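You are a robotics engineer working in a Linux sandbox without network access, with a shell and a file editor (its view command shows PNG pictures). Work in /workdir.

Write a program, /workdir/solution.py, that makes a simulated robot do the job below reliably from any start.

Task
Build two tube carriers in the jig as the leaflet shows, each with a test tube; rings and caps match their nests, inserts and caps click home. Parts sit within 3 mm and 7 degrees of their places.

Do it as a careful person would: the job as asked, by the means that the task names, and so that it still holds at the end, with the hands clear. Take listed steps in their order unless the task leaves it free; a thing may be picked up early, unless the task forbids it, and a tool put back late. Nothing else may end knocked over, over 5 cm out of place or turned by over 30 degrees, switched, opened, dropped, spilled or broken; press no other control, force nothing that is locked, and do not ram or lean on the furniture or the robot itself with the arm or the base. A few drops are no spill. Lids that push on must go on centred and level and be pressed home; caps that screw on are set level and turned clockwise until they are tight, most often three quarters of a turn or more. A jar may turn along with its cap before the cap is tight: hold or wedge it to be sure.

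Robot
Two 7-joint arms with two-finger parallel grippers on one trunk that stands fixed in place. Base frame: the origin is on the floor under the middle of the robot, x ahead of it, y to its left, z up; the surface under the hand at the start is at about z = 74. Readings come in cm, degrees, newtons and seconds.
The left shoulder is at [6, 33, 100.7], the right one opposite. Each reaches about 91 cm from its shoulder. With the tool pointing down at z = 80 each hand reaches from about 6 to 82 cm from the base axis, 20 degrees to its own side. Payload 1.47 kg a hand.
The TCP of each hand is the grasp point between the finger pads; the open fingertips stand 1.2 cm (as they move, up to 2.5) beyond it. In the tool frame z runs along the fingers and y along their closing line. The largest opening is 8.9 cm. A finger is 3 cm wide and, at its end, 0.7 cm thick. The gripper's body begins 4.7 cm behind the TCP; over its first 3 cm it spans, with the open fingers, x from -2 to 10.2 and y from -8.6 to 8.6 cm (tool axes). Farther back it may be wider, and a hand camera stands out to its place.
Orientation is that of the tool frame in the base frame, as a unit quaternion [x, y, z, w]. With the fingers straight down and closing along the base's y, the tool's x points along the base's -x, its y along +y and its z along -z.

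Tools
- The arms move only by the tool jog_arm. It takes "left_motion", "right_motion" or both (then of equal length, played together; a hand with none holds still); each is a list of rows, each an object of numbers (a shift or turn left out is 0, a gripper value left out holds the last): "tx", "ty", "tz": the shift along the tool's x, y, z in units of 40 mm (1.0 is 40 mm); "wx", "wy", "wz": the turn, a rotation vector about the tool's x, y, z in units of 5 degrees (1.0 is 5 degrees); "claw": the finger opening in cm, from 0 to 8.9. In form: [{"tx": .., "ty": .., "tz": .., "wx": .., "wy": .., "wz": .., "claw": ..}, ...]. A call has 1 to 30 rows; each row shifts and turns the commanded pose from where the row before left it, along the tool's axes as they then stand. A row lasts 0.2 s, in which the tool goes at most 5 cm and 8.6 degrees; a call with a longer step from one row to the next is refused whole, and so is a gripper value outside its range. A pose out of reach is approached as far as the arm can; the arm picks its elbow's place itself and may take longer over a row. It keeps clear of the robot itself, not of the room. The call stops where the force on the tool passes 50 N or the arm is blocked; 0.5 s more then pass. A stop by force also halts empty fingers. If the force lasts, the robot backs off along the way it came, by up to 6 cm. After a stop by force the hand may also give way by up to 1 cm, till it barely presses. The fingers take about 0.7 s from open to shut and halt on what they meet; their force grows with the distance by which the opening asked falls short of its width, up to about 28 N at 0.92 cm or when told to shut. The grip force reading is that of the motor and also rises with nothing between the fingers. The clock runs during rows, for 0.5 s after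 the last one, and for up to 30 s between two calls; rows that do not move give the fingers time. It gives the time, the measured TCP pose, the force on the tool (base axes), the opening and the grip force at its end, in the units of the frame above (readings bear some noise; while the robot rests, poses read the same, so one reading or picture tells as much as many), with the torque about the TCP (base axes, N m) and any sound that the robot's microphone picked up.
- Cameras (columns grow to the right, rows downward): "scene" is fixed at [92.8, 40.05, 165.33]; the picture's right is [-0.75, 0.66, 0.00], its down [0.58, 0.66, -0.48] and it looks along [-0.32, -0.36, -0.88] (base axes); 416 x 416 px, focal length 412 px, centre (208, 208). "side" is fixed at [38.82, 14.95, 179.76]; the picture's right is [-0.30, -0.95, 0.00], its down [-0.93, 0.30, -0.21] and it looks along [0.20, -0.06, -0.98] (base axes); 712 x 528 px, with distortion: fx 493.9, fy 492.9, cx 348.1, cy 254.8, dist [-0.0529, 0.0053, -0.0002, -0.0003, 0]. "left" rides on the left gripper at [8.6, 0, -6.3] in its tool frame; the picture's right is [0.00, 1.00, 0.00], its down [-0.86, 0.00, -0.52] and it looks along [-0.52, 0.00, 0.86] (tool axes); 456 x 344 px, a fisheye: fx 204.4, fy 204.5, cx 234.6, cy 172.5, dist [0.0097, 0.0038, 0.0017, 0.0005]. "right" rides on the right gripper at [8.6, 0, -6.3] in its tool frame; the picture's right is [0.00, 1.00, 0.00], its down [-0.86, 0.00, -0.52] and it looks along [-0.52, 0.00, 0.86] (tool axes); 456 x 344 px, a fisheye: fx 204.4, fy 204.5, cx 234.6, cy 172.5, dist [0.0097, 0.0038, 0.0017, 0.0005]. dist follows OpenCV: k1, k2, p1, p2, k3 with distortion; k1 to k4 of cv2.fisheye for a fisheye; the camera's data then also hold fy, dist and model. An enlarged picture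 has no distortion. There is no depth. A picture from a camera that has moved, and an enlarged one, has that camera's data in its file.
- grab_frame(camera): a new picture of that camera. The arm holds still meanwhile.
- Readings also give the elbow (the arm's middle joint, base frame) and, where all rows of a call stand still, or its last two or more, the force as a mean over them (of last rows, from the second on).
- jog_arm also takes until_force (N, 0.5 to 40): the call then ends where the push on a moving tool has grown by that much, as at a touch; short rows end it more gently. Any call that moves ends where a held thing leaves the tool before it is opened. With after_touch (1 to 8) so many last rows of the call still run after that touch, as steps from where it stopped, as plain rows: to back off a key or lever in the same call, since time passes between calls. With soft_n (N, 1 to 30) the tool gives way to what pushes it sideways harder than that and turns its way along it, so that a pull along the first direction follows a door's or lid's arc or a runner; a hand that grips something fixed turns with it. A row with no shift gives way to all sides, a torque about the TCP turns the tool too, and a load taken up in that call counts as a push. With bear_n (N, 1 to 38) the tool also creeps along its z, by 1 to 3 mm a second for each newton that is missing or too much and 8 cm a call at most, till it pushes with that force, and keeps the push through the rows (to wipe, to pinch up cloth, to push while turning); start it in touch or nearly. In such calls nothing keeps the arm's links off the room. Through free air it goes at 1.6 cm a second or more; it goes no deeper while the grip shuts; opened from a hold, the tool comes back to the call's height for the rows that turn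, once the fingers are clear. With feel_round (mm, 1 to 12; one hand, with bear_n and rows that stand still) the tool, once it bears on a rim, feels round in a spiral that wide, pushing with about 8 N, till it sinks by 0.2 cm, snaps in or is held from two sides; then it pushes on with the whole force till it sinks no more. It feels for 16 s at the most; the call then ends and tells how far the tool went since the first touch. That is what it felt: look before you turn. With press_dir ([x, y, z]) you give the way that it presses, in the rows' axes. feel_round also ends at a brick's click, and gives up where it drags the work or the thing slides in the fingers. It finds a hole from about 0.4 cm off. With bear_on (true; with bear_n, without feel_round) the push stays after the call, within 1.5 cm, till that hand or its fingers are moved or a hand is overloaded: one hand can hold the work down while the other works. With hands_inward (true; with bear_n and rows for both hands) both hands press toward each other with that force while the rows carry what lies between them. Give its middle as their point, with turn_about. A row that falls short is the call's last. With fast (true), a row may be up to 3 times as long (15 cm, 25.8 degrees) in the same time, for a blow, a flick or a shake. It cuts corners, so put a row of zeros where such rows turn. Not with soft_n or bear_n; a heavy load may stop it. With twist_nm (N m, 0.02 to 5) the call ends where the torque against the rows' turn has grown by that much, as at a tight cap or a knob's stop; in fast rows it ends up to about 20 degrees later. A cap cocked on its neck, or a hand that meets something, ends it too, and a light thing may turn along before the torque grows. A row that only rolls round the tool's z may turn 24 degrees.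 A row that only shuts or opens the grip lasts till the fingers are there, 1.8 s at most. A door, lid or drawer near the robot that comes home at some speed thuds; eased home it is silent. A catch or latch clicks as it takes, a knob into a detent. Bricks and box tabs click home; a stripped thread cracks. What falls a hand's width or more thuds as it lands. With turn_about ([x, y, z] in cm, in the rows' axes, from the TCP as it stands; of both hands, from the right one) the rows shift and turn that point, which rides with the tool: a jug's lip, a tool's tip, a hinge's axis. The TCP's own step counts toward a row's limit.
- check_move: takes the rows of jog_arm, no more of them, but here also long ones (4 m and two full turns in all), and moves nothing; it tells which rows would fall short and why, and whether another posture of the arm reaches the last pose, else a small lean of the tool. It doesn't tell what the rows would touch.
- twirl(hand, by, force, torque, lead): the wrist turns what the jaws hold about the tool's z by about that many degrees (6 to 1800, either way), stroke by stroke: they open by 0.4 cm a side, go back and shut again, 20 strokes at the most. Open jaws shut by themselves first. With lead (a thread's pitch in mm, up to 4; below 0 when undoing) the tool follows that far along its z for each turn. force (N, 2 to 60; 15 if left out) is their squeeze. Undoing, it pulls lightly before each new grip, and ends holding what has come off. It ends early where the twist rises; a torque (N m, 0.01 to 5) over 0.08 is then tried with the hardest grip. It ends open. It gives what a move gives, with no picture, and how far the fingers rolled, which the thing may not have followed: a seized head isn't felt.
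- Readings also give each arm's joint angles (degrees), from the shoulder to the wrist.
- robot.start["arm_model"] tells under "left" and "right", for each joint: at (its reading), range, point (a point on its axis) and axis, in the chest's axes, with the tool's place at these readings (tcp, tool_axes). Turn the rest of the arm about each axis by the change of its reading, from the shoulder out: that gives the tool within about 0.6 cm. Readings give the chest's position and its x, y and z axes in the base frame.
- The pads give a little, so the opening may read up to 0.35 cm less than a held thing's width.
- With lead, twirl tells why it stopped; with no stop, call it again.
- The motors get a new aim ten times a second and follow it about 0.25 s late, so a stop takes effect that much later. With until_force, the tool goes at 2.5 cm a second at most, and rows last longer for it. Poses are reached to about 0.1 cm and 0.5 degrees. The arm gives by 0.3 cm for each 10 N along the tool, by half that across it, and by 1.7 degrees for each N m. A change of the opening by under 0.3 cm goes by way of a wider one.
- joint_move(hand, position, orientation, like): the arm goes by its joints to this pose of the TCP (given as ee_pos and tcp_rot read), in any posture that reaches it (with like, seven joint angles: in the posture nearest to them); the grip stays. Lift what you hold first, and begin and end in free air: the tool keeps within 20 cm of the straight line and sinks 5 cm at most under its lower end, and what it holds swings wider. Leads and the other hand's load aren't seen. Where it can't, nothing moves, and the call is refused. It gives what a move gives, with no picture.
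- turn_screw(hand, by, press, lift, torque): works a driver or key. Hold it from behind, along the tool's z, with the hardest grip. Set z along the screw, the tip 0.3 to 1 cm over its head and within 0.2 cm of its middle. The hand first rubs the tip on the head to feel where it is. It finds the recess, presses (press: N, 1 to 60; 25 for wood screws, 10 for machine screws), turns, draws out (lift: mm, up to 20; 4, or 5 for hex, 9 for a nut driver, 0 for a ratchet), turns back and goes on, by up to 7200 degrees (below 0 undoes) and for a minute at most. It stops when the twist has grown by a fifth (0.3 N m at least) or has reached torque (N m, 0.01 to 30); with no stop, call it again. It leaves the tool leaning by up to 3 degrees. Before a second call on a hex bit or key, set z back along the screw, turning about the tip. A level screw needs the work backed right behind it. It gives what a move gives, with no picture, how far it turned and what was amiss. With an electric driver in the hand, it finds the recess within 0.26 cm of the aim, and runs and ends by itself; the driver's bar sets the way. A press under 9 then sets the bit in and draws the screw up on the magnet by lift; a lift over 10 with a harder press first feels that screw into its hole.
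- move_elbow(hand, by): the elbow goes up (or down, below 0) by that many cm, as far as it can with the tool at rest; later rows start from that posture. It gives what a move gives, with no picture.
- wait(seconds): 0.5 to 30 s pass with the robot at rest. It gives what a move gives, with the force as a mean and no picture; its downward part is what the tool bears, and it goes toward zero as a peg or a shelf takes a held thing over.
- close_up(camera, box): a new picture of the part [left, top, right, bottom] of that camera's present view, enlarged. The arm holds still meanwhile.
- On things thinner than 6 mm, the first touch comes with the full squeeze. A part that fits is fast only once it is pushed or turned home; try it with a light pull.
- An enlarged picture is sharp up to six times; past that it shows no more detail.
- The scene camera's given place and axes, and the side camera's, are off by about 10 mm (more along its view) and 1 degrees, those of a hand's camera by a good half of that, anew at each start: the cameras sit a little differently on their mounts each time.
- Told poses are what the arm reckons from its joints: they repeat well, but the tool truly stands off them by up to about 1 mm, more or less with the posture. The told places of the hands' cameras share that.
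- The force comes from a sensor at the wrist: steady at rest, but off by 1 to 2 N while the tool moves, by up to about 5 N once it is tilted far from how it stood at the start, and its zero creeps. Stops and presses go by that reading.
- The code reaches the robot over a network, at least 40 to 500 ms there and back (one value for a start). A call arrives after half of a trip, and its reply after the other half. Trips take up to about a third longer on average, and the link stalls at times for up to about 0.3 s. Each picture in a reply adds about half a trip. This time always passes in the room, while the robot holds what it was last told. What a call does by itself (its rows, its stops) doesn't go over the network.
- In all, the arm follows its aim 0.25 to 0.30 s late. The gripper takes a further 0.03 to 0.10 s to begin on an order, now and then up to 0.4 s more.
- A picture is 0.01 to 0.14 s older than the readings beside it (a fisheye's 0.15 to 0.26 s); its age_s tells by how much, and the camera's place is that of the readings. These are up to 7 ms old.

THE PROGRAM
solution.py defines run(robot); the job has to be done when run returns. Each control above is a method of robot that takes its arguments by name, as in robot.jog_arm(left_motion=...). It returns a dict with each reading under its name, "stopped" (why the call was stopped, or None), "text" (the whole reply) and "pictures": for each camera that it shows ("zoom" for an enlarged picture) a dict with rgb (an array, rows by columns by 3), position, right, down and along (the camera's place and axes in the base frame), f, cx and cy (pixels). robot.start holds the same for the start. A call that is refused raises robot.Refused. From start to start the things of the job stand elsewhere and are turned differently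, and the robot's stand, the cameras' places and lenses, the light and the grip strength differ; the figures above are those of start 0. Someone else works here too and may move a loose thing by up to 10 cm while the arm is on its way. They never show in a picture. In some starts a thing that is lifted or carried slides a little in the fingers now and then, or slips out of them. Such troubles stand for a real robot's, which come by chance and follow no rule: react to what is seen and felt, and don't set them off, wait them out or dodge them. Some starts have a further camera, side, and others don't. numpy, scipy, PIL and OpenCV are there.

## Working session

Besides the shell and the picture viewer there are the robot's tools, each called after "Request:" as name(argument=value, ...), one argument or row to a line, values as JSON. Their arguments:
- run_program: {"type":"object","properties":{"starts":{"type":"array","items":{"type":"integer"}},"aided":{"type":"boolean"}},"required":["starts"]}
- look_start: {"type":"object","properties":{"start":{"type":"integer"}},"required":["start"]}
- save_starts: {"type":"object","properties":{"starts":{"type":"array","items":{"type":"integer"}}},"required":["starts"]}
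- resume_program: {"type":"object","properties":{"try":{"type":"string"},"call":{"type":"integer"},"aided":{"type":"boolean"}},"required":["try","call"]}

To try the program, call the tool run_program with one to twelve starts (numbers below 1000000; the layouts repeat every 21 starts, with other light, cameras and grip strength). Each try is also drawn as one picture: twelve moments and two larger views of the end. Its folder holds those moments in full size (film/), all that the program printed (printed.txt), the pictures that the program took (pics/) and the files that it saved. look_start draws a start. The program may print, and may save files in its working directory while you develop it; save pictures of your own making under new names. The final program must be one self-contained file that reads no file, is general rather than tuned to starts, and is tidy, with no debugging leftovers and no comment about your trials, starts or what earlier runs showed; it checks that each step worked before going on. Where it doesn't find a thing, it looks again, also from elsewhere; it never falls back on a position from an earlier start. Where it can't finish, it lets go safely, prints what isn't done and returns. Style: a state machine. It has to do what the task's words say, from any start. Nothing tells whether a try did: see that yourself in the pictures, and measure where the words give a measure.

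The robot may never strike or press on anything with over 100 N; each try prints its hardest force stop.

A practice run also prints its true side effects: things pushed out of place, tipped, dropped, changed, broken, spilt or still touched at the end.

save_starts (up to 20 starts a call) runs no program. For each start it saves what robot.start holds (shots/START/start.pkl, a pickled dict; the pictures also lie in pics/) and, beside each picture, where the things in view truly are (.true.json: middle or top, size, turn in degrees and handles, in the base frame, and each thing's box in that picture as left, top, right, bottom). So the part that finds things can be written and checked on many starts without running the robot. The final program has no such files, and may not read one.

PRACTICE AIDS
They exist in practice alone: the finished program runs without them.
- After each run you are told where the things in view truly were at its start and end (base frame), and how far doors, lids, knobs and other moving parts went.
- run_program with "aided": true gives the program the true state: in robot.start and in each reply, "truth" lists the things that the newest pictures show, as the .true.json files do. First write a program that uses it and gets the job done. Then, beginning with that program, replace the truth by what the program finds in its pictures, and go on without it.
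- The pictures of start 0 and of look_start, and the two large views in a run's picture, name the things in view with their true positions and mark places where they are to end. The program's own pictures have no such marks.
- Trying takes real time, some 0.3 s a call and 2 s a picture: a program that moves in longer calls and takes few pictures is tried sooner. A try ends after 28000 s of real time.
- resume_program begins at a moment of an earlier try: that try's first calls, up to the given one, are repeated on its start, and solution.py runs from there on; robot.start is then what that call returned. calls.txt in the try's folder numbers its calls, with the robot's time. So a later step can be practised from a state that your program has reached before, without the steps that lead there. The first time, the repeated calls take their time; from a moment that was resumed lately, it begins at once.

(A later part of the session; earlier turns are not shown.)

```bash
cd /workdir; cat src/60_plan.py
```

```text
# ---------------------------------------------------------------- planning

TWISTS = np.arange(-140, 141, 10)
TILTS = (0, -8, 8, -16, 16, -24, 24, -32, 32, -42, -52, -60)
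CORNERS = np.array(list(itertools.product((0, 1), repeat=3)))


def boxes_for(closed, opening, held=None):
    """The hand's boxes, with the fingers swept from one opening to the other, and a box round what it holds."""
    boxes = np.concatenate([hand_boxes(opening), finger_boxes(closed)[[0, 4]]])
    if held is not None:
        boxes = np.concatenate([boxes, [[held.skin().min(0), held.skin().max(0)]]])
    return boxes


def box_corners(pose, boxes):
    return pose.point + boxes[:, CORNERS, np.arange(3)].reshape(-1, 3) @ pose.axes.T


def lowest(pose, boxes):
    return box_corners(pose, boxes)[:, 2].min()


def clearance(pose, boxes, obstacles, limits=None):
    """The least distance, up to 3 cm, from the boxes to the obstacles and to the walls round the table."""
    corners = box_corners(pose, boxes)
    points = obstacles[((obstacles > corners.min(0) - 3) & (obstacles < corners.max(0) + 3)).all(1)]
    points = ((points - pose.point) @ pose.axes)[:, None]
    gaps = np.maximum(np.maximum(boxes[:, 0] - points, points - boxes[:, 1]), 0)
    gap = np.sqrt((gaps ** 2).sum(2).min(initial=9.0))
    if limits is None:
        return gap
    return min(gap, (limits[1] - corners[:, :2]).min(), corners[:, 1].min() - limits[0][1])


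def crowding(gap):
    """The cost of passing something this closely."""
    return np.inf if gap < 0.12 else 6 * max(1 - gap, 0) ** 2 + 0.3 * max(2 - gap, 0)


def path(hand, bench, goal, boxes, headroom, but=()):
    """Poses up, across and down to the goal, crossing as low as the obstacles and the headroom allow."""
    start, obstacles = hand.pose, bench.obstacles(*but)
    for height in np.arange(min(start.point[2], goal.point[2]), TABLE + 36, 1.0):
        up, over = (pose.moved(max(height - pose.point[2], 0) * UP) for pose in (start, goal))
        first, last = hand.drawn_in(up, start, goal), hand.drawn_in(over, start, goal)
        across = hand.route(first, last)
        steps = (pose for a, b in zip([first, *across], across) for pose in [a, *straight(a, b, 2.0)])
        if all(lowest(pose, boxes) > TABLE + headroom and clearance(pose, boxes, obstacles) > 1.2 for pose in steps):
            break
    rise = straight(start, up, 3.0) + [up] if up.point[2] > start.point[2] else []
    sink = [over] + straight(over, goal, 3.0) if over.point[2] > goal.point[2] else []
    return [hand.drawn_in(pose, start, goal) for pose in rise + across + sink]


def viewpoint(hand, bench, target, twist, tilt, distance):
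    """A pose, clear above everything, whose camera looks at the target about as asked."""
    eye, axes = hand.lens_mount
    boxes, obstacles = hand_boxes(8.9), bench.obstacles()
    for farther, lean in sorted(itertools.product(range(0, 16, 2), range(-24, 48, 8)), key=lambda c: 3 * c[0] + abs(c[1])):
        pose = Pose(target, hand.bearing(target) + 180 + twist * (1 - abs(lean) / 60), np.clip(tilt - lean, -50, 0))
        pose = pose.moved(-pose.axes @ (eye + (distance + farther) * axes[:, 2]))
        if hand.reaches(pose) and lowest(pose, boxes) > TABLE + 9.3 and clearance(pose, boxes, obstacles, bench.limits) > 2:
            return pose
    return None


def grip_pose(point, depth, heading, tilt, width, aside=0.0, lean=0.0):
    """The pose whose pads reach `depth` past the point, with the point amid the pads' stretch at its height.

    Depth and height count along a line that leans toward the heading by `lean`.
    """
    back, _, down = tool_axes(heading, -lean).T
    slant, way = np.radians(max(abs(tilt + lean), 0.01)), 1 if tilt + lean >= 0 else -1
    ahead = (min(depth / np.tan(slant), 2 * PAD * np.cos(slant)) - min(depth * np.tan(slant), 3)) / 2
    corner = point + depth * down + (way * ahead + aside) * back
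    return Pose(corner - tool_axes(heading, tilt) @ [way * PAD, 0, tip_depth(width)], heading, tilt)


@dataclass
class Pinch:
    """A way for the pads to meet a part. One that is not `square` only serves to move the part as it lies."""

    cost: float
    point: np.ndarray
    depth: float
    width: float
    heading: float
    lean: float = 0.0
    square: bool = True
    tilts: tuple = TILTS
    spares: tuple = ((1.5, 0), (0.8, 0.7), (0.55, 2.5))      # how much wider the fingers come, and the cost of that


def pinches(hand, bench, part):
    kind, solid, shape = part.kind, part.solid, part.kind.shape
    if abs(solid.axis[2]) < 0.7:
        point, along, floor = solid.at(kind.side_grip), heading_of(solid.axis), bench.floor(solid.middle)
        for turn in (0, 180):
            yield Pinch(0, point, min(point[2] - floor - 0.12, 1.0), shape.width_at(kind.side_grip), along + turn)
            yield Pinch(6, solid.middle, 0.55, shape.width_at(shape.height / 2), along + turn, square=False)
            if abs(solid.axis[2]) < 0.3:
                yield Pinch(2, solid.middle, 0.45, shape.height, along + turn + 90, square=False)
        return
    up = solid.axis * np.sign(solid.axis[2])
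    top = solid.middle + up * shape.height / 2
    if solid.axis[2] > 0:
        below, depth, width = shape.height - kind.grip, kind.depth, kind.width
    else:
        below, depth, width = 0.5, 0.45, shape.width_at(0.7)
    for heading in hand.bearing(top) + 180 + TWISTS:
        lean, askew = np.degrees([np.arctan2(up @ level(heading), up[2]), abs(np.arcsin(up @ level(heading + 90)))])
        if askew < 20:
            yield Pinch(askew / 4, top - below * up, depth, width, heading, lean)
            for cost, hold in ((2.5, 0.8), (5, 0.42)):
                if hold < below + depth - 0.2:
                    yield Pinch(askew / 4 + cost, top - hold / 2 * up, hold / 2, width, heading, lean)
        for side in (90, -90) if kind.wall and up[2] > 0.99 else ():
            point = top - 0.17 * UP + (shape.radius - kind.wall / 2 + 0.05) * level(heading + side)
            yield Pinch(1, point, 0.17, kind.wall, heading, square=False, tilts=(-42,), spares=((0.5, 0),))


def grasps(hand, bench, part):
    """(cost, pose, pinch) for the ways in which the hand might take the part, not yet checked for room."""
    for pinch in pinches(hand, bench, part):
        for tilt in pinch.tilts:
            asides = {0: (0, -0.7, 0.7, -1.1, 1.1), TILTS[-1]: (0, 0.8 * pinch.depth)}.get(tilt, (0,))
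            asides = asides if part.solid.axis[2] > 0.7 or tilt == 0 else (0, -0.5, 0.5)
            for aside in asides if abs(tilt + pinch.lean) < 65 else ():
                pose = grip_pose(pinch.point, pinch.depth, pinch.heading, tilt, pinch.width, aside, pinch.lean)
                if hand.reaches(pose, 0.1):
                    strain = 6 * max(1 - hand.slack(pose), 0) + (hand.twist(pose) / 110) ** 2
                    yield pinch.cost + abs(tilt + pinch.lean) / 10 + 2 * abs(aside) ** 3 + strain, pose, pinch


def upright_tilt(kind, held):
    """The tool's tilt at which the held part stands upright."""
    tilt = np.degrees(np.arctan2(-held.axis[0], -held.axis[2]))
    return wrap(tilt + 180) if kind.symmetric and abs(tilt + 15) > 90 else tilt


def put_pose(held, place, heading, tilt):
    """The pose that has the held solid's middle over the place and its lowest point at the place's height."""
    solid = out_of_tool(held, np.zeros(3), tool_axes(heading, tilt))
    return Pose(place - [*solid.middle[:2], solid.skin()[:, 2].min()], heading, tilt)


def best_put(hand, bench, part, held, width, place, tilt, nest=None, avoid=()):
    """(cost, pose) for the best way to put the held part at the place with this tilt."""
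    best = np.inf, None
    if not -64 < tilt < 36:
        return best
    stack = [nest, *nest.parts.values()] if nest else []
    others, boxes = bench.obstacles(part, *stack), boxes_for(width, min(width + RELEASE, 8.9))
    under = np.vstack([thing.solid.skin() for thing in stack] or [np.zeros((1, 3))])
    first = put_pose(held, place, 0, tilt)
    if lowest(first, boxes) < bench.floor(place) + 0.08 or clearance(first, boxes, under) < 0.03:
        return best
    for twist in sorted(TWISTS, key=abs):
        pose = put_pose(held, place, hand.bearing(place) + 180 + twist, tilt)
        cost = (twist / 110) ** 2 + sum(2.0 for heading in avoid if abs(wrap(pose.heading - heading)) < 40)
        if cost < best[0] and hand.reaches(pose) and hand.reaches(pose.moved(5 * UP)):
            eye = pose.point + pose.axes @ hand.lens_mount[0] + 2 * UP
            sight = circle(2.0, 1.0, 1.0) + place
            cost += crowding(clearance(pose, boxes, others, bench.limits) - 0.3)
            cost += 4 * sum(solid.hides(sight, eye).mean() for solid in bench.blockers(place, part, *stack))
            best = min(best, (cost, pose), key=lambda option: option[0])
    return best


def hover_pose(hand, bench, held, put, guide, lift):
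    """A pose near the put pose and above it, from where the camera sees the guide past the held part."""
    boxes, obstacles, best = boxes_for(hand.opening, hand.opening, held), bench.obstacles(), (np.inf, put.moved(lift * UP))
    ahead, left = level(put.heading), level(put.heading + 90)
    for higher, forward, aside in itertools.product((0, 1.5, 3), np.arange(0, 4.1, 0.5), (0, -1.5, 1.5, -3, 3)):
        way = higher * UP + forward * ahead + aside * left
        pose, cost = put.moved(lift * UP + way), 0.05 * np.linalg.norm(way * [1, 1, 1.5]) + 0.03 * abs(aside)
        if cost < best[0] and hand.reaches(pose):
            eye = pose.point + pose.axes @ hand.lens_mount[0]
            points, _, weights = guide.edges(eye, 0.3)
            hidden = out_of_tool(held, pose.point, pose.axes).hides(points, eye)
            for low, high in finger_boxes(hand.opening):
                hidden |= Block(pose.point, pose.axes, low, high).hides(points, eye)
            cost += weights @ hidden / weights.sum()
            if cost < best[0] and clearance(pose, boxes, obstacles, bench.limits) > 0.7:
                best = cost, pose
    return best[1]


def free_place(hands, bench, near, *but):
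    """A bare spot on the table, near the solid, that both hands reach and that leaves room for a hand."""
    obstacles = bench.obstacles(*but)[::5]
    places = [np.array([x, y, TABLE]) for x in range(38, 62, 2) for y in range(-24, 25, 2)]
    places = [place for place in places if bench.floor(place) == TABLE]

    def cost(place):
        room = np.hypot(*(obstacles - place)[:, :2].T).min()
        far = max(apart(place, hand.shoulder) for hand in hands)
        return 10 * max(9 - room, 0) + 3 * max(far - 64, 0) + 0.1 * apart(place, near.middle)

    return min(places, key=cost)


@dataclass
class Plan:
    """One trip of a part: to its nest, or to a spot on the table from where it can be taken in a better way."""

    cost: float
    hand: Hand
    part: Part
    nest: Nest
    grasp: Pose
    pinch: Pinch
    opening: float
    place: np.ndarray
    put: Pose
    to_nest: bool


def destinations(part, nest, spot, pose, pinch):
    """(cost, place, tool's tilt) for where a part taken in this way may go, and be better off there."""
    kind, moves = part.kind, apart(part.solid.middle, spot) > 6 or nest is None or not pinch.square
    tilt = upright_tilt(kind, into_tool(part.solid, pose.point, pose.axes))
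    if pinch.square:
        if nest:
            yield 0, nest.seat(kind).base, tilt
        leans = ((8, 0), (10, kind.tipping / 2), (13, kind.tipping), (20, 90), (23, 115 if kind.tipping < 45 else 100))
        for (cost, lean), way in itertools.product(leans, (1, -1)):
            if lean < abs(wrap(pose.tilt - tilt)) - 15 or moves and lean < 90:
                yield cost, spot, wrap(tilt + way * lean)
    if moves:
        yield 10 + angle_between(part.solid.axis, UP) / 9, spot, pose.tilt


def plan_trip(hands, bench, part, nest=None, best=None):
    """The cheapest trip for the part toward the nest, or without a nest out of the way, unless `best` is cheaper."""
    obstacles, floor = bench.obstacles(part), bench.floor(part.solid.middle)
    obstacles = obstacles[np.linalg.norm(obstacles - part.solid.middle, axis=1) < 38]
    spot = free_place(hands, bench, part.solid, *[part] * (nest is not None))
    options = [(cost + sum(1.5 for old in part.tried if abs(wrap(pose.heading - old.heading)) < 35), hand, pose, pinch)
               for hand in hands for cost, pose, pinch in grasps(hand, bench, part)]
    bound, puts = best.cost if best else np.inf, {}
    for cost, hand, pose, pinch in sorted(options, key=lambda option: option[0]):
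        ends = [end for end in destinations(part, nest, spot, pose, pinch) if cost + end[0] < bound and -64 < end[2] < 36]
        if not ends or lowest(pose, hand_boxes(pinch.width)) < floor + 0.05:
            continue
        room, opening = np.inf, None
        for spare, extra in pinch.spares:
            if extra < min(room, bound - cost):
                wide = min(pinch.width + spare, 8.9)
                gap = clearance(pose, boxes_for(pinch.width, wide), obstacles, bench.limits)
                room, opening = min((room, opening or 0), (crowding(gap) + extra + 25 * (gap < part.margin), wide))
        held = into_tool(part.solid, pose.point, pose.axes)
        for extra, place, tilt in ends:
            if cost + room + extra < bound:
                key = (hand.side, round(tilt), extra, pinch.width, *np.round(held.middle * 5), round(held.axis[0], 1))
                if key not in puts:
                    puts[key] = best_put(hand, bench, part, held, pinch.width, place, tilt, None if extra else nest)
                if cost + room + extra + puts[key][0] < bound:
                    bound = cost + room + extra + puts[key][0]
                    best = Plan(bound, hand, part, nest, pose, pinch, opening, place, puts[key][1], not extra)
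        if cost >= bound:
            break
    return best
```

```bash
cd /workdir; cat src/70_builder.py
```

```text
# ---------------------------------------------------------------- the job

SEARCH_ORDER = ("insert", "marker ring", "cap", "body", "foot", "ballast ring", "tube")
# Survey stops: the cameras' x, the left one's y, the right one's y, and the stretch of x that they picture.
TILES = ((38, 42, -14, 30, 64), (58, 42, -14, 59, 94), (58, 14, -42, 59, 94), (38, 14, -42, 30, 64))
# Views of the jig that calibrate a camera: the wrist's twist, the tool's tilt and the distance.
CALIBRATION_VIEWS = ((0, -20, 28), (-75, 0, 21), (0, -31, 20), (75, 0, 21))
HOVER = 4.0


class State(Enum):
    SURVEY = auto()       # picture the whole bench
    CALIBRATE = auto()    # measure the hand cameras' mounts against the nests
    SEARCH = auto()       # find the parts that are not accounted for
    CHOOSE = auto()       # pick the next step of the leaflet and plan its trip
    INSPECT = auto()      # look at the part from just above
    GRASP = auto()
    CARRY = auto()
    ALIGN = auto()        # measure the held part against what it fits onto
    SEAT = auto()
    SET_DOWN = auto()     # put the part on the table, to take it in a better way
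    CHECK = auto()        # see that the released part sits in its place
    PRESS = auto()        # push home a part that is in its place but has not clicked
    STRAIGHTEN = auto()   # stand up a tube that leans in its insert
    LOOK_ROUND = auto()   # picture the place where a part went missing
    REVIEW = auto()       # see where the jig is and that all that was put in is still there
    FINISH = auto()
    DONE = auto()


class Builder:
    """The state machine. Each state is the method of its name, which returns the next state."""

    def __init__(self, robot):
        self.link, self.bench = Link(robot), Bench()
        self.hands = [Hand(self.link, "left"), Hand(self.link, "right")]
        self.hand = self.hands[0]
        self.views, self.calibrated, self.surveys, self.looks = [], False, 0, []
        self.part = self.kind = self.nest = self.plan = self.held = self.aim = self.lost_at = None
        self.attempts, self.visits, self.misses = Counter(), Counter(), []
        self.reviewed, self.in_doubt, self.felt_home, self.trouble = False, False, False, None

    def run(self):
        state = State.SURVEY
        while state is not State.DONE:
            self.visits[state] += 1
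            try:
                state = getattr(self, state.name.lower())()
            except self.link.robot.Refused as refusal:
                state = State.DONE if state is State.FINISH else self.give_up(f"the robot refused a call: {refusal}")

    def give_up(self, trouble):
        self.trouble = trouble
        return State.FINISH

    # ------------------------------------------------------------ moving about

    def travel(self, goal, opening=None):
        """Takes the working hand to the goal: high over everything when it is empty, low when it holds a part."""
        hand = self.hand
        boxes = boxes_for(hand.opening, max(hand.opening, opening or 0), self.held)
        near = apart(hand.point, goal.point) < 5
        headroom = 1.8 if self.held or near else 9.0
        hand.play(hand.rows(path(hand, self.bench, goal, boxes, headroom), opening) + [{}])
        return hand.is_at(goal)

    def park(self):
        hand = self.hand
        if not hand.is_at(hand.rest) and not self.travel(hand.rest):
            hand.shift(max(TABLE + 20 - hand.point[2], 0) * UP)
            hand.take_posture(hand.rest, hand.posture(hand.rest, 0))

    def work_with(self, hand, *goals):
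        """Makes this the working hand, with the other one out of its way and its own joints ready for the goals."""
        self.hand = self.hands[hand is self.hands[0]]
        self.park()
        self.hand = hand
        goals = [goal.moved(3 * UP) for goal in goals]
        if hand.strain(hand.joints, [hand.pose, *goals]) > 95:
            self.park()
            postures = [hand.posture(hand.rest, roll) for roll in (0, -15, 15, -30, 30, -45, 45)]
            hand.take_posture(hand.rest, min(postures, key=lambda joints: max(hand.strain(joints, [hand.rest, *goals]), 70)))

    def look_at(self, place, radius, twist=0, tilt=-12, distance=21):
        """A picture round the place from above, or None if no hand gets there."""
        for hand in sorted(self.hands, key=lambda h: apart(h.shoulder, place) - 8 * (h is self.hand)):
            pose = viewpoint(hand, self.bench, place, twist, tilt, distance)
            if pose:
                self.work_with(hand, pose)
                self.travel(pose, 8.9)
                return hand.look(np.vstack([circle(radius, 0, 1.0) + place, place + 5 * UP]))
        return None

    def look_close(self, *solids, margin=0.9):
        points = np.vstack([solid.skin() for solid in solids])
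        return self.hand.look(np.vstack([points + margin * way for way in (*np.eye(3)[:2], *-np.eye(3)[:2])]))

    # ------------------------------------------------------------ finding things

    def survey(self):
        if self.surveys >= 4:
            return self.give_up("the jig was not found" if not self.bench.nests else "a part was not found")
        offset = np.array([0, (0, 4, -4, 2)[self.surveys], self.surveys])
        self.surveys += 1
        for self.hand in self.hands if self.views else []:
            self.park()
            self.hand.take_posture(self.hand.rest, self.hand.posture(self.hand.rest, 0))
        self.views = []
        for x, *ys, near, far in TILES:
            goals = [Pose(np.array([x - 4.1, y, TABLE + 27]) + offset, 180, -31) for y in ys]
            self.link.play({hand.side: hand.rows(hand.route(hand.pose, goal), 8.9) for hand, goal in zip(self.hands, goals)})
            for hand, goal in zip(self.hands, goals):
                corners = itertools.product(np.linspace(near, far, 3), goal.point[1] + np.array([-18, 0, 18]), [TABLE])
                self.views.append(hand.look(list(corners)))
        if self.calibrated:
            return State.SEARCH
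        for hand in self.hands:
            pixels = [view.rgb.reshape(-1, 3) for view in self.views if view.camera is hand.camera]
            hand.camera.table_colour = np.median(np.vstack(pixels), axis=0)
        self.bench.nests = []
        self.bench.chart(self.views)
        self.bench.nests = find_nests(self.views, self.bench)
        return State.CALIBRATE if self.bench.nests else State.SURVEY

    def calibrate(self):
        nests = self.bench.nests
        for hand in self.hands:
            poses = [viewpoint(hand, self.bench, self.bench.jig.origin + JIG_TOP * UP, *view) for view in CALIBRATION_VIEWS]
            poses, sightings, misfit = [pose for pose in poses if pose], [], np.inf
            self.work_with(hand, *poses)
            for pose in poses:
                if self.travel(pose):
                    reach, depths = (1.2, (-0.4, 0, 0.4)) if sightings else (3.0, np.arange(-2.4, 2.5, 0.6))
                    view = self.look_close(*(nest.solid for nest in nests), margin=reach)
                    fits = [locate(view, nest.solid, nest.colour, reach, [0.5, 0.5, 0.8, 1, 1, 0], depths=depths) for nest in nests]
                    sightings += [(view, nest, fit) for nest, fit in zip(nests, fits) if fit.quality > SURE]
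                    misfit = fit_mount(hand.camera, sightings, nests)
            if len(sightings) < 5 or misfit > 3 + 2 * self.surveys:
                return State.SURVEY
        for view in self.views:
            view.correct(view.camera.mount)
        self.bench.chart(self.views)
        self.bench.holders = find_holders(self.views, self.bench)
        self.calibrated, self.surveys = True, 1
        return State.SEARCH

    def missing(self):
        """The kinds and colours of the parts that are not accounted for."""
        parts = self.bench.loose + [part for nest in self.bench.nests for part in nest.parts.values()]
        wanted = Counter((name, KINDS[name].colour_for(nest.colour)) for name in SEARCH_ORDER for nest in self.bench.nests)
        return wanted - Counter((part.kind.name, part.colour) for part in parts)

    def search(self):
        doubts = self.scan(lambda kind: [None])
        if self.surveys != 1 or self.lost_at is not None:
            doubts += self.scan(toppled_poses) + self.hunches()
        self.resolve(doubts)
        return State.SURVEY if self.missing() and self.surveys < 2 else State.CHOOSE

    def scan(self, postures):
        """Adopts the missing parts that the views clearly show upright, and lists (quality, name, colour, place) for the doubtful ones."""
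        doubts = []
        for name, colour in self.missing():
            for poses in postures(KINDS[name]):
                for fit in search(self.views, self.bench, KINDS[name].shape, colour, poses, known=self.bench.solids()):
                    if fit.quality > SURE and poses is None and not self.bench.jig.covers(fit.solid.middle):
                        self.adopt(name, colour, fit.solid)
                    elif fit.quality > POSSIBLE / (1 + (self.surveys > 2)):
                        doubts.append((fit.quality, name, colour, fit.solid.middle))
        return doubts

    def hunches(self):
        """Places worth a close look although the views show nothing there: where a part went missing, and the nests."""
        bench, doubts = self.bench, []
        for name, colour in self.missing() if self.lost_at is not None else []:
            places = [np.array([*self.lost_at[:2], bench.floor(self.lost_at) + 1])]
            if bench.jig.covers(self.lost_at, 4) or self.surveys > 1:
                places += [nest.solid.at(height) for nest in bench.nests for height in (1, KINDS[name].seat + 2)]
            doubts += [(SURE - 0.01 * apart(place, self.lost_at), name, colour, place) for place in places]
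        return doubts

    def adopt(self, name, colour, solid):
        if self.missing()[name, colour] and not any(overlap(solid.shape, solid.middle, part.solid, 1.0) for part in self.bench.loose):
            self.bench.loose.append(Part(KINDS[name], colour, solid))

    def resolve(self, doubts):
        """Takes a closer look at the most promising places, as long as such parts are missing."""
        def earlier_looks(name, place, first=0):
            return sum(name == other and np.linalg.norm(place - there) < 2.5 for other, there in self.looks[first:])

        first, budget = len(self.looks), Counter()
        for _, name, colour, place in sorted(doubts, key=lambda doubt: 0.15 * earlier_looks(doubt[1], doubt[3]) - doubt[0]):
            taken = any(overlap(KINDS[name].shape, place, part.solid, 1.2) for part in self.bench.loose)
            if self.missing()[name, colour] and budget[name, colour] < 4 and not taken and not earlier_looks(name, place, first):
                solid = self.examine(KINDS[name], colour, place, (0, -60, 60, 110, -110)[earlier_looks(name, place) % 5])
                budget[name, colour] += 1
                self.looks.append((name, place))
                if solid:
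                    self.adopt(name, colour, solid)

    def examine(self, kind, colour, place, twist):
        """The pose of a part near the place, if a look from one side finds it and one from another side bears that out."""
        view = self.look_at(place, 6.0, twist, -4)
        fit = view and identify(view, self.bench, kind, colour, place)
        if not fit or fit.quality < FAIR:
            return None
        for other_twist in sorted((twist - 75, twist + 75), key=abs):
            other = self.look_at(fit.solid.middle, 4.5, np.clip(other_twist, -130, 130), -4)
            second = other and corroborate(other, self.bench, kind, colour, fit.solid, view.eye)
            if second and second.quality > LIKELY and fit.quality * second.quality > 0.23:
                return second.solid
        return fit.solid if fit.quality > CLEAR else None

    def lose(self, place):
        """Gives up the belief about where the part is."""
        if self.part in self.bench.loose:
            self.bench.loose.remove(self.part)
        self.held, self.lost_at, self.surveys = None, np.array([*place[:2], TABLE]), 0
        return State.LOOK_ROUND

    def look_round(self):
        views = [self.look_at(self.lost_at, 15, twist, -28, 29) for twist in (0, 70)]
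        self.views = [view for view in views if view]
        return State.SEARCH

    # ------------------------------------------------------------ fetching a part

    def steps_left(self):
        return [(kind, nest) for kind in KINDS.values() for nest in self.bench.nests if kind.name not in nest.parts]

    def choose(self):
        bench, steps = self.bench, self.steps_left()
        self.visits.clear()
        if self.in_doubt or not (steps or self.reviewed):
            return State.REVIEW
        if not steps:
            return State.FINISH
        kind = steps[0][0]
        self.attempts[kind.name] += 1
        if self.attempts[kind.name] > 20:
            return self.give_up(f"a {kind.name} could not be put in")
        jobs = [(part, nest) for other, nest in steps for part in bench.loose
                if other is kind is part.kind and part.colour == kind.colour_for(nest.colour)]
        if not jobs:
            return State.SURVEY
        on_jig = [(part, nest) for part, nest in jobs if bench.jig.covers(part.solid.middle)]
        neighbours = [(other, None) for other in bench.loose if any(0 < apart(other.solid.middle, part.solid.middle) < 7 for part, _ in jobs)]
        for some in (on_jig, jobs, neighbours):
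            self.plan = None
            for part, nest in some:
                self.plan = plan_trip(self.hands, bench, part, nest, self.plan)
            if self.plan:
                self.part, self.kind, self.nest = self.plan.part, self.plan.part.kind, self.plan.nest
                return State.INSPECT
        return self.give_up(f"no hand can take the {jobs[0][0]}")

    def inspect(self):
        plan, part, expected = self.plan, self.part, self.part.solid
        self.work_with(plan.hand, plan.grasp, plan.put)
        if not self.travel(plan.grasp.moved(HOVER * UP), plan.opening):
            part.tried.append(plan.grasp)
            return State.CHOOSE
        resting = expected.skin()[:, 2].min() < self.bench.floor(expected.middle) + 0.05
        upright = resting and expected.axis[2] > 0.999
        view = self.look_close(expected, margin=1.3)
        spread = [0.3, 0.3, 0.02 if resting else 0.3, *([0, 0, 0] if upright else [4, 4, 8])]
        fit = locate(view, expected, part.colour, 1.1, spread, self.bench.blockers(expected.middle, part))
        fit.quality *= trust(view, part.kind, fit.solid)
        if fit.quality < SURE:
            other = identify(view, self.bench, part.kind, part.colour, expected.middle, part)
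            fit = max(fit, other, key=lambda one: evidence(view, one))
        if fit.quality < (LIKELY if apart(fit.solid.middle, expected.middle) < 0.8 else SURE):
            return self.lose(expected.middle)
        part.solid = solid = fit.solid
        axis = solid.axis * (np.sign(solid.axis @ expected.axis) if part.kind.symmetric else 1)
        if np.linalg.norm(solid.middle - expected.middle) > 0.8 or angle_between(axis, expected.axis) > 8:
            return State.CHOOSE
        plan.grasp = plan.grasp.moved(solid.middle - expected.middle)
        return State.GRASP

    def grasp(self):
        hand, plan, part = self.hand, self.plan, self.part
        hand.shift(plan.grasp.point - hand.point + 2.6 * UP)
        hand.shift(plan.grasp.point - hand.point, step=0.5, until_force=6)
        if hand.point[2] < plan.grasp.point[2] + 0.25:
            hand.grip(0)
            if self.holding() and hand.opening < plan.pinch.width + 0.3:
                self.held = into_tool(part.solid, hand.point, hand.axes)
                if plan.pinch.square:
                    self.held = centred(self.held.shape, self.held.middle * [1, 0, 1], unit(self.held.axis * [1, 0, 1]))
                self.bench.loose.remove(part)
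                part.tried, part.margin, self.misses, self.looks = [], 0.0, [], []
                self.link.sounds.clear()
                return State.CARRY
            hand.grip(plan.opening)
        else:
            part.margin += 0.15
        part.tried.append(plan.grasp)
        hand.shift(HOVER * UP)
        return State.CHOOSE if len(part.tried) % 4 else self.lose(part.solid.middle)

    def in_hand(self):
        return out_of_tool(self.held, self.hand.point, self.hand.axes)

    def holding(self):
        return self.hand.opening > self.plan.pinch.width - 0.45

    def dropped(self):
        """The part has left the fingers. Over its nest it may have fallen into its place."""
        place, self.felt_home = self.in_hand().middle, False
        self.let_go(2.0)
        return State.CHECK if self.plan.to_nest and apart(place, self.nest.solid.base) < 2 else self.lose(place)

    def carry(self):
        put = put_pose(self.held, self.plan.place, self.plan.put.heading, self.plan.put.tilt)
        goal = put.moved(1.5 * UP)
        if self.plan.to_nest:
            goal = hover_pose(self.hand, self.bench, self.held, put, self.nest.guide(self.kind).solid, self.kind.entry + 1.2)
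        for _ in range(3):
            arrived = self.travel(goal)
            if not self.holding():
                return self.dropped()
            if arrived:
                return State.ALIGN if self.plan.to_nest else State.SET_DOWN
            self.work_with(self.hand, goal)
        return self.give_up(f"the way with the {self.part} is blocked")

    def redirect(self, to_nest):
        """Plans anew where to put the held part: in its nest, if that is asked and can be done, or else on the table."""
        hand, plan, kind, tilt = self.hand, self.plan, self.kind, upright_tilt(self.kind, self.held)
        options = [(self.nest.seat(kind).base, tilt, self.nest)] if to_nest else []
        spot = free_place(self.hands, self.bench, self.in_hand())
        options += [(spot, other, None) for other in (tilt, tilt + kind.tipping, tilt - kind.tipping, hand.pose.tilt, 0)]
        for place, tilt, nest in options:
            _, put = best_put(hand, self.bench, self.part, self.held, plan.pinch.width, place, tilt, nest, self.misses)
            if put:
                plan.place, plan.put, plan.to_nest = place, put, nest is not None
                return State.CARRY
        return self.give_up(f"there is no room to put the {self.part} down")

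    def lower_and_let_go(self):
        """Puts the held part on the surface under it and gives the pose in which it should come to rest."""
        floor = self.bench.floor(self.in_hand().middle)
        self.hand.shift((floor - self.in_hand().skin()[:, 2].min() - 0.6) * UP, step=0.2, until_force=3)
        solid = self.in_hand()
        self.let_go()
        return come_to_rest(self.kind, solid, floor)

    def set_down(self):
        self.part.solid = self.lower_and_let_go()
        self.bench.loose.append(self.part)
        return State.CHOOSE

    def let_go(self, lift=HOVER):
        self.hand.grip(self.plan.pinch.width + RELEASE)
        self.held = None
        self.hand.shift(lift * UP)

    # ------------------------------------------------------------ putting it in

    def align(self):
        hand, kind, guide = self.hand, self.kind, self.nest.guide(self.kind)
        view = self.look_close(self.in_hand(), guide.solid)
        held = locate_held(view, hand, self.in_hand(), self.part.colour)
        if held.quality < (FAIR if np.linalg.norm(held.solid.middle - self.in_hand().middle) < 0.25 else LIKELY):
            return self.redirect(to_nest=False)
        self.held = into_tool(held.solid, hand.point, hand.axes)
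        blockers = [held.solid] + self.bench.blockers(guide.solid.middle, guide)
        lean = 2.0 if kind.guide == "tube" else 0.2
        target = locate(view, guide.solid, guide.colour, 0.7, [0.2, 0.2, 0.02, lean, lean, 0], blockers)
        if target.quality < FAIR or self.visits[State.ALIGN] > 4:
            self.in_doubt = True
            return self.redirect(to_nest=False)
        if abs(upright_tilt(kind, self.held) - hand.pose.tilt) > 3:
            return self.redirect(to_nest=True)
        self.aim = target.solid.at(self.nest.seat(kind).base[2] + kind.entry - target.solid.base[2])
        return State.SEAT

    def underside(self):
        solid = self.in_hand()
        return solid.middle - solid.axis * np.sign(solid.axis[2]) * solid.shape.height / 2

    def gap(self):
        """How far the held part is above its seat."""
        return self.underside()[2] - self.nest.seat(self.kind).base[2]

    def sink(self, force):
        self.hand.shift(-max(self.gap() + 0.03 * force + 0.4, 0.3) * UP, step=0.2, until_force=force)

    def clicked(self):
        return [sound for sound in self.link.sounds if sound in ("snap", "click", "pop")][-1:] not in ([], ["pop"])

    def seat(self):
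        hand, kind, way = self.hand, self.kind, self.aim - self.underside()
        if hand.shift(way * [1, 1, 0], (way[2] + 0.4) * UP, step=0.5, until_force=10) and self.holding():
            hand.shift((self.aim - self.underside()) * [1, 1, 0] - 0.1 * UP)
            if self.holding():
                self.sink(7)
        if self.holding() and kind.play < self.gap() < kind.entry + 0.25 and not self.clicked():
            hand.play([{}] * 3, bear_n=10, feel_round=3, press_dir=(-UP @ hand.axes).tolist())
            self.sink(7)
        if not self.holding():
            return self.dropped()
        self.felt_home = self.clicked() or self.gap() < kind.play + 0.1
        if self.felt_home or kind.clicks and self.gap() < 0.5:
            self.let_go()
            return State.CHECK
        self.misses.append(hand.pose.heading)
        hand.shift(max(kind.entry + 1.0 - self.gap(), 0.7) * UP, step=0.5)
        return self.redirect(to_nest=True) if self.holding() else self.dropped()

    def check(self):
        kind, seat = self.kind, self.nest.seat(self.kind)
        view = self.look_close(seat)
        spread = [0.2, 0.2, 0.05 if self.felt_home else 0.3, 2, 2, 0]
        fit = locate(view, seat, self.part.colour, 0.6, spread, self.bench.blockers(seat.middle))
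        placed = fit.quality > LIKELY and is_placed(kind, fit.solid, seat)
        if not placed and not (kind.clicks and self.clicked() and fit.quality > FAIR):
            self.in_doubt = True
            return self.lose(seat.middle)
        self.part.solid = fit.solid
        if kind.clicks and not self.clicked() and self.visits[State.PRESS] < 2:
            return State.PRESS
        if kind.sways and angle_between(fit.solid.axis, UP) > 2.5 and self.visits[State.STRAIGHTEN] < 3:
            return State.STRAIGHTEN
        self.part.solid, self.nest.parts[kind.name], self.reviewed = seat, self.part, False
        return State.CHOOSE

    def press(self):
        hand, shape = self.hand, self.kind.shape
        opening = max(2 * shape.radius - 1.6, 0)
        pose = grip_pose(self.part.solid.at(shape.height), 0, hand.pose.heading, 0, opening)
        self.travel(pose.moved(2 * UP), opening)
        hand.shift(pose.point - hand.point + 0.6 * UP)
        hand.shift(-1.8 * UP, step=0.2, until_force=5 + 4 * self.visits[State.PRESS])
        hand.shift(2 * UP)
        self.let_go(2.5)
        return State.CHECK

    def straighten(self):
        hand, kind, solid = self.hand, self.kind, self.part.solid
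        point, seat = solid.at(kind.grip), self.nest.seat(kind).at(kind.grip)
        pose = grip_pose(np.array([*point[:2], seat[2]]), kind.depth, hand.pose.heading, hand.pose.tilt, kind.width, 0)
        hand.shift((pose.point - hand.point) * [1, 1, 0])
        hand.shift(pose.point - hand.point, step=0.5, until_force=4)
        hand.grip(0)
        hand.shift((seat - point) * [1, 1, 0], step=0.1)
        self.let_go()
        return State.CHECK

    def review(self):
        bench, self.in_doubt, self.reviewed = self.bench, False, True
        views = [view for twist in (-45, 45) if (view := self.look_at(bench.jig.origin + 4 * UP, 8, twist, -4, 23))]
        if not all(sighted(views, bench, nest) for nest in bench.nests):
            views = [view for twist in (0, 70) if (view := self.look_at(bench.jig.origin, 18, twist, -28, 33))]
            nests = find_nests(views, bench)
            if not nests:
                return self.give_up("the jig was not found")
            for nest, found in zip(bench.nests, nests):
                nest.shift(found.solid.base - nest.solid.base)
        for nest in bench.nests:
            for part in reversed(list(nest.parts.values())):
                if not sighted(views, bench, part):
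                    del nest.parts[part.kind.name]
                elif part.kind.name != "marker ring":
                    break
        self.views, self.surveys = views, 0
        return State.SEARCH if self.missing() else State.CHOOSE

    def finish(self):
        if self.held and self.holding():
            if self.bench.jig.covers(self.in_hand().middle, 3):
                spot = free_place(self.hands, self.bench, self.in_hand())
                self.travel(put_pose(self.held, spot + 1.5 * UP, self.hand.pose.heading, self.hand.pose.tilt))
            self.lower_and_let_go()
        for self.hand in self.hands:
            self.park()
        return State.DONE

    def report(self):
        left = [f"{kind.name} in the {nest.colour} nest" for kind, nest in self.steps_left()]
        if self.trouble:
            print(f"Stopped, since {self.trouble}. Not done: {', '.join(left) or 'the whole job'}.")
        else:
            print("Both carriers are built.")


def run(robot):
    builder = Builder(robot)
    builder.run()
    builder.report()
```

```bash
cd /workdir; cat tail.py; cat tt3.py; cat tt4.py; cat idtest.py; cat idall.py
```

```text
# ---- dev logging
import pickle, time, re
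_T0=time.time();_LOG=open('log.txt','w');_B=[None];_N=[0];_FITS=[]
def _log(*a): _LOG.write(' '.join(str(x) for x in a)+'\n');_LOG.flush()
def _r(v,n=2): return str(np.round(np.asarray(v,float),n).tolist()).replace(' ','')
def _wrap_state(name):
    f=getattr(Builder,name)
    def g(self):
        _B[0]=self;_FITS.clear();t0=time.process_time();r=f(self);x=''
        if time.time()-_T0>3000 and r not in(State.FINISH,State.DONE): r=self.give_up('DEV time cap')
        if name=='choose' and r is State.INSPECT:
            p=self.plan;x=f'{p.part} {self.nest and self.nest.colour} {p.hand.side} w{p.pinch.width:.1f} cost {p.cost:.1f} at {_r(p.part.solid.base,1)} ax {_r(p.part.solid.axis,1)} tw {p.hand.twist(p.grasp):.0f} tilt {p.grasp.tilt} op {p.opening-p.pinch.width:.1f} put tw {p.hand.twist(p.put):.0f} tilt {p.put.tilt:.0f} nest {p.to_nest}'
        if name=='calibrate': x=' '.join(_r(h.camera.mount[:3])+_r(np.degrees(h.camera.mount[3:])) for h in self.hands)+' '.join(_r(n.solid.base) for n in self.bench.nests)
        if name=='search': x=f'missing {dict(self.missing())} holders {len(self.bench.holders)}'
        if name in('inspect','align','check','review') and _FITS:
            x=' | '.join(f'q{f_.quality:.2f} v{f_.in_view:.1f} d{_r((f_.solid.base-s.base)@frame_about(UP,level(self.hand.pose.heading)))} a{angle_between(f_.solid.axis,s.axis):.1f}' for v,s,f_ in _FITS[:8])
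            v=_FITS[0][0];im=((v.rgb[:,:,::-1]/255.)**.8*255).astype(np.uint8).copy()
            for v_,s,f_ in _FITS[:4]:
                if v_ is v:
                    for q in v.project(outline(v,f_.solid,(),6)[0]): cv2.circle(im,tuple(int(c) for c in np.round(q*16)),12,(0,255,0),-1,cv2.LINE_AA,4)
            _N[0]+=1;cv2.imwrite(f'o{_N[0]:03d}_{name}_{self.kind.name[:4]}.jpg',im);x=f'o{_N[0]:03d} '+x
        _log(f'{name.upper()}>{r.name} t{self.link.readings["t"]:.0f} cpu{time.process_time()-t0:.0f} j3 {self.hand.read("joint angles")[2]:.0f}',x,self.trouble or '')
        return r
    setattr(Builder,name,g)
for _s in State:
    if _s is not State.DONE:_wrap_state(_s.name.lower())
_depth=[0]
def _wrap_fit(name):
    f=globals()[name]
    def g(view,solid,*a,**k):
        _depth[0]+=1
        try:r=f(view,solid,*a,**k)
        finally:_depth[0]-=1
        if not _depth[0]:_FITS.append((view,a[0] if name=='locate_held' else solid,r))
        return r
    globals()[name]=g
def _wrap_quiet(name):
    f=globals()[name]
    def g(*a,**k):
        _depth[0]+=1
        try:r=f(*a,**k)
        finally:_depth[0]-=1
        if not _depth[0] and _B[0].calibrated and len(_B[0].attempts):(r and r[0].quality>.3) and _log('   search',a[3],len(a[4] or []) if len(a)>4 else '',[(round(float(x.quality),2),_r(x.solid.middle,1),_r(x.solid.axis,1)) for x in r[:3]])
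        return r
    globals()[name]=g
_wrap_fit('locate');_wrap_fit('locate_held');_wrap_fit('refine');_wrap_quiet('search')
_play=Link.play
def _p(self,motions,**lim):
    ok=_play(self,motions,**lim);r=self.readings;b=_B[0]
    extra={k:v for k,v in r.items() if k not in('pictures','text','t','truth') and not k.startswith(('left','right','chest','stopped','stops so'))}
    txt=[l[:170] for l in r['text'].split('\n') if not re.match('left_|right_|chest|t:|stopped in row|stops so|heard',l) and 'joints allow' not in l]
    if txt: extra['txt']=txt
    if lim or not ok or extra or (len(motions)==1 and 'claw' in list(motions.values())[0][0] and len(list(motions.values())[0])==1):
        h=b.hand;x=''
        if b.held is not None and b.plan.to_nest:
            x='rel '+_r((b.underside()-b.nest.seat(b.kind).base)@frame_about(UP,level(h.pose.heading)))
        elif b.plan: x='err '+_r(h.point-b.plan.grasp.point)
        _log('    ',{k:v for k,v in lim.items() if k!='press_dir'},x,'F',_r(np.array(h.read('contact_force'))@frame_about(UP,level(h.pose.heading)),1),'w',h.opening,re.sub(r'stopped in row (\d+) \(\w+ hand\): the force on the tool changed by as much as was asked.*',r'TOUCH\1',str(r['stopped'] or ''))[:150],extra or '')
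    return ok
Link.play=_p

_tp=Hand.take_posture
def _t(self,pose,j):
    j0=self.joints;_tp(self,pose,j);_log('     posture',self.side,_r(j0,0),_r(j,0),_r(self.joints,0))
Hand.take_posture=_t

_TRUTH=[[]];_TN={'ballast ring':'ballast ring','body':'carrier body','foot':'carrier foot','insert':'carrier insert','tube':'empty test tube','marker ring':'marker ring','cap':'test tube cap'}
def _true(kind,near):
    c=[t for t in _TRUTH[0] if t['name']==_TN[kind.name]]
    if not c: return ''
    t=min(c,key=lambda t:apart(np.array(t['centre'],float),near));return f"TRUE {_r(t['centre'],1)} tilt {t.get('tilt')} yaw {t.get('yaw')}"
def _save(view,solid,name):
    im=((view.rgb[:,:,::-1]/255.)**.8*255).astype(np.uint8).copy()
    if solid is not None:
        for q in view.project(outline(view,solid,(),6)[0]): cv2.circle(im,tuple(int(c) for c in np.round(q*16)),12,(0,255,0),-1,cv2.LINE_AA,4)
    _N[0]+=1;cv2.imwrite(f'o{_N[0]:03d}_{name}.jpg',im);return f'o{_N[0]:03d}'
_anyhow=locate_anyhow
def locate_anyhow(view,bench,kind,*a):
    _depth[0]+=1;f=_anyhow(view,bench,kind,*a);_depth[0]-=1
    return f
_ident=identify
def identify(view,bench,kind,colour,place,*but):
    f=_ident(view,bench,kind,colour,place,*but);s=f.solid;o=_save(view,s,'ident_'+kind.name[:4])
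    v=_B[0].hand.lens;pickle.dump(dict(pic=view.pic,mount=view.camera.mount,tc=view.camera.table_colour,blockers=[vars(b) for b in view.blockers],kind=kind.name,colour=colour,place=place,
        known=[(next((k for k in KINDS if KINDS[k].shape is x.shape),'nest' if x.shape is NEST else 'holder'),x.base,x.axis) for x in bench.solids(*but)],truth=_TRUTH[0]),open(o+'.pkl','wb'))
    _log('  IDENT',o,kind.name,'at',_r(place,1),f'-> q{f.quality:.2f}',_r(s.middle,1),_r(s.axis),_true(kind,s.middle));return f
_vi=View.__init__
def _v(self,picture,*a):
    _vi(self,picture,*a);self.pic=picture
View.__init__=_v
class _Spy:
    def __init__(s,r): s._r=r
    def __getattr__(s,n):
        f=getattr(s._r,n)
        if n not in('close_up','grab_frame'): return f
        def g(**k):
            x=f(**k);_TRUTH[0]=(x.get('truth') or []);_TRUTH[0]=_TRUTH[0]['things'] if isinstance(_TRUTH[0],dict) else _TRUTH[0];return x
        return g
_insp=Builder.inspect
def _i(self):
    r=_insp(self)
    if _FITS and not self.kind.symmetric and _FITS[0][2].quality>.4:
        v,_,f=_FITS[0];k=self.kind;s=centred(k.shape,f.solid.middle,-f.solid.axis)
        if k.name=='foot': s=s.moved(-0.8*f.solid.axis)
        g=locate(v,s,self.part.colour,.4,[.3,.3,.02,0,0,0],self.bench.blockers(s.middle,self.part))
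        _log('   flip',k.name,f'q{g.quality:.2f}',[None if h is None else round(h,3) for h in (hollowness(v,k,f.solid),hollowness(v,k,g.solid))],_true(k,s.middle))
    return r
Builder.inspect=_i
_run=run
def run(robot):
    _STRESS.update(on='truth' in robot.start,rng=np.random.default_rng(int(np.asarray(robot.start['pictures']['left']['rgb']).sum())))
    _STRESS['k0']=_STRESS['rng'].integers(0,6)
    _run(_Spy(robot))
_STRESS={'modes':{}}
def _mode(b):
    if not _STRESS['on'] or not b.held or not b.plan.to_nest: return None
    key=(b.kind.name,len(b.steps_left()))
    if key not in _STRESS['modes']:
        _STRESS['modes'][key]=_STRESS['rng'].choice(['none','carry','tumble','seat'],p=[.45,.15,.15,.25]) if list(KINDS).index(b.kind.name)>=_STRESS['k0'] else 'none'
    return key,_STRESS['modes'][key]
def _drop(b,rows,key):
    _log('  STRESS',key,_STRESS['modes'][key]);_STRESS['modes'][key]='none'
    rows[max(len(rows)-2,0)]['claw']=min(b.plan.pinch.width+.7,8.9);b.hand.play(rows+[{}]*4);b.hand.shift(1.5*UP);b.hand.grip(0)
_trav=Builder.travel
def _tr(self,goal,opening=None):
    m=_mode(self);h=self.hand;rng=_STRESS['rng']
    if m and m[1] in('carry','tumble'):
        poses=path(h,self.bench,goal,boxes_for(h.opening,h.opening,self.held),1.8);poses=poses[:max(3,int(len(poses)*rng.uniform(.25,.9)))]
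        if m[1]=='tumble':
            p=poses[-1].moved(3*UP);q=Pose(p.point,p.heading,rng.uniform(-62,-35));poses+=[p]+h.route(p,q)+[q]*2
        _drop(self,h.rows(poses),m[0]);return False
    return _trav(self,goal,opening)
Builder.travel=_tr
_seat=Builder.seat
def _s(self):
    m=_mode(self);h=self.hand
    if m and m[1]=='seat':
        way=self.aim-self.underside();u=_STRESS['rng'].uniform(.3,1.1)
        h.shift(way*[1,1,0]*min(u,1));_drop(self,[{},{}],m[0]);r=self.dropped();_log('SEAT>'+r.name);return r
    return _seat(self)
Builder.seat=_s
_corr=corroborate
def corroborate(view,bench,kind,colour,solid,eye):
    _depth[0]+=1;f=_corr(view,bench,kind,colour,solid,eye);_depth[0]-=1;s=f.solid
    _log('  SECOND',_save(view,s,'second_'+kind.name[:4]),f'q{f.quality:.2f}',_r(s.middle,1),_r(s.axis),_true(kind,s.middle));return f
from idtest import *
G=pickle.load(open('tubetrue.pkl','rb'));ims=[];lab=[]
FF=['019_start4/o032','019_start4/o033','019_start2/o050','018_start48/o048','019_start4/o038','018_start10/o064','019_start2/o077','018_start10/o094','018_start10/o101','018_start10/o175']
for f in FF[int(sys.argv[1])::2]:
    f='runs/'+f+'.pkl';v,b,k,c,p,T=case(f);bl=b.blockers(p);g=identify(v,b,k,c,p)
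    def d(s):
        x=refine(v,s,[.1,.1,.1,1,1,1],bl);return f'{np.round(s.middle,1)} {np.round(s.axis,2)} raw{x.quality:.2f} v{x.in_view:.1f} lik{likeness(v,s,bl):.2f} tr{trust(v,k,s,bl):.2f} len{edge_length(v,s):.0f}'
    print(f[7:-4],'place',np.round(p,1),'found',d(g.solid),'\n    true',d(Solid(k.shape,*G[f])) if f in G else '')
    cv2.imwrite(f'v/t_{f[7:-4].replace("/","_")}.png',draw(v,[g.solid],bl,1))
from idtest import *
G=pickle.load(open('tubetrue.pkl','rb'));k=KINDS['tube']
LABEL=Shape([(0,0),(.638,0),(.638,2.637),(0,2.637)])
def contrast(v,s):
    side=unit(np.cross(s.axis,v.eye-s.middle));P=np.array([s.at(h) for h in np.linspace(.5,2.1,5)])
    t=lambda P:v.tints(v.project(P))[2]
    ins=np.median(t(np.vstack([P,P+.3*side,P-.3*side])));return ins
for f in list(G)[int(sys.argv[1])::2]:
    if 'start10' in f and f[-7:-4] not in('059','064'): continue
    v,b,k,c,p,T=case(f);tr=Solid(k.shape,*G[f]);core=tr.at(4.66);out=[]
    for shape,top,step in((k.shape,181,18),(LABEL,91,18)):
        t0=time.time();floor=b.floor(p);heights=np.arange(max(floor-.6*(floor>TABLE+1),p[2]-3.5),p[2]+2.5,1.4);gs=[]
        axes=[np.cos(l)*UP+np.sin(l)*level(h) for l in np.radians(np.arange(0,top,step)) for h in np.linspace(0,360,int(342/step*np.sin(l))+1,endpoint=False)]
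        for ax,h in itertools.product(axes,heights):
            s=centred(shape,p,ax).resting_on(h);s=centred(shape,v.on_level(v.project(p),s.middle[2]),ax);w=np.sqrt(edge_length(v,s))
            for sc,g in slide(v,s,4.0,peaks=2,cell=.08):
                g=g.turned(Rotation.from_rotvec(np.cross(unit(s.middle-v.eye),unit(g.middle-v.eye))),g.middle);gs.append((sc*w,sc,g))
        gs.sort(key=lambda x:-x[0])
        ok=[i for i,(_,_,g) in enumerate(gs) if np.linalg.norm(v.project(g.at(shape.core))-v.project(core))*v.pixel_size(core)<.4 and abs(g.axis@tr.axis)>.93]
        out.append(f'rank {ok[:2]} sc {gs[ok[0]][1] if ok else 0:.2f}/{gs[0][1]:.2f} {time.time()-t0:.0f}s')
    print(f[7:-4],f'off {np.linalg.norm(v.project(p)-v.project(core))*v.pixel_size(core):.1f} exact {slide(v,tr,.3,cell=.08)[0][0]:.2f}',' | '.join(out),flush=True)
from plantest import *
TN={v:k for k,v in NAME.items()}
BN={}
def case(f):
    d=pickle.load(open(f,'rb'));r=os.path.dirname(f)
    if r not in BN: BN[r]=bench_of(r)
    b=BN[r];b.loose=[];b.holders=[Solid({'nest':NEST,'holder':HOLDER}.get(n) or KINDS[n].shape,p,a) for n,p,a in d['known'] if n!='nest']
    v=View(d['pic'],Camera(d['mount'],d['tc']),[Block(**x) for x in d['blockers']]);k=KINDS[d['kind']]
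    T=[t for t in d['truth'] if t['name']==TN[k.name] and v.shows(np.array([t['centre']],float),margin=20)[0] and not any(s.shape is k.shape and apart(s.middle,np.array(t['centre']))<1 for s in b.holders)]
    return v,b,k,d['colour'],d['place'],T
def verdict(k,s,T):
    for t in T:
        tl=angle_between(s.axis,UP);e=min(abs(tl-t['tilt']),abs(180-tl-t['tilt']) if k.symmetric else 999)
        if np.linalg.norm(s.middle-t['centre'])<0.8 and e<14: return 'TRUE '
        if np.linalg.norm(s.middle-t['centre'])<3: return 'near '
    return 'false' if T else 'none '
if __name__=='__main__':
    F=sorted(glob.glob('runs/018_*/o*.pkl'));F=[f for f in F if not('start10' in f and int(f[-7:-4])>80) and not(('start57' in f or 'start16' in f) and int(f[-7:-4])>24)]
    out=[]
    for f in F[int(sys.argv[1])::2]:
        v,b,k,c,p,T=case(f);t=time.time();bl=b.blockers(p);g=locate_anyhow(v,b,k,c,p,4.0,bl)
        if g.quality>0: print(f[14:-4],k.name[:6],verdict(k,g.solid,T),f'q{g.quality:.2f} v{g.in_view:.1f} out{standing_out(v,g.solid):.2f} sm{smoothness(v,g.solid,bl):.2f} edge{abs(g.solid.axis@unit(v.eye-g.solid.middle)):.2f} {time.time()-t:.0f}s',flush=True)
from idtest import *
L=pickle.load(open('idlist.pkl','rb'));G=pickle.load(open('tubetrue.pkl','rb'));n={}
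S=[]
for f,key in L:
    n[key]=n.get(key,0)+1
    if len(sys.argv)>2 and not re.search(sys.argv[2],key[0]): continue
    if key[2] is None and n[key]%6==1 or key[2] is not None and n[key]<=3 and key[3]!=0: S.append((f,key))
for f,key in S[int(sys.argv[1])::2]:
    v,b,k,c,p,T=case(f);t=time.time()
    if k.name=='cap' and key[3]==45: p=p+np.array([0,0,8.5])
    g=identify(v,b,k,c,p);vd=verdict(k,g.solid,T)
    print(k.name[:6],'pos' if key[2] else 'neg',vd,f'q{g.quality:.2f}',f[7:-4],key[3],f'{time.time()-t:.0f}s',flush=True)
```

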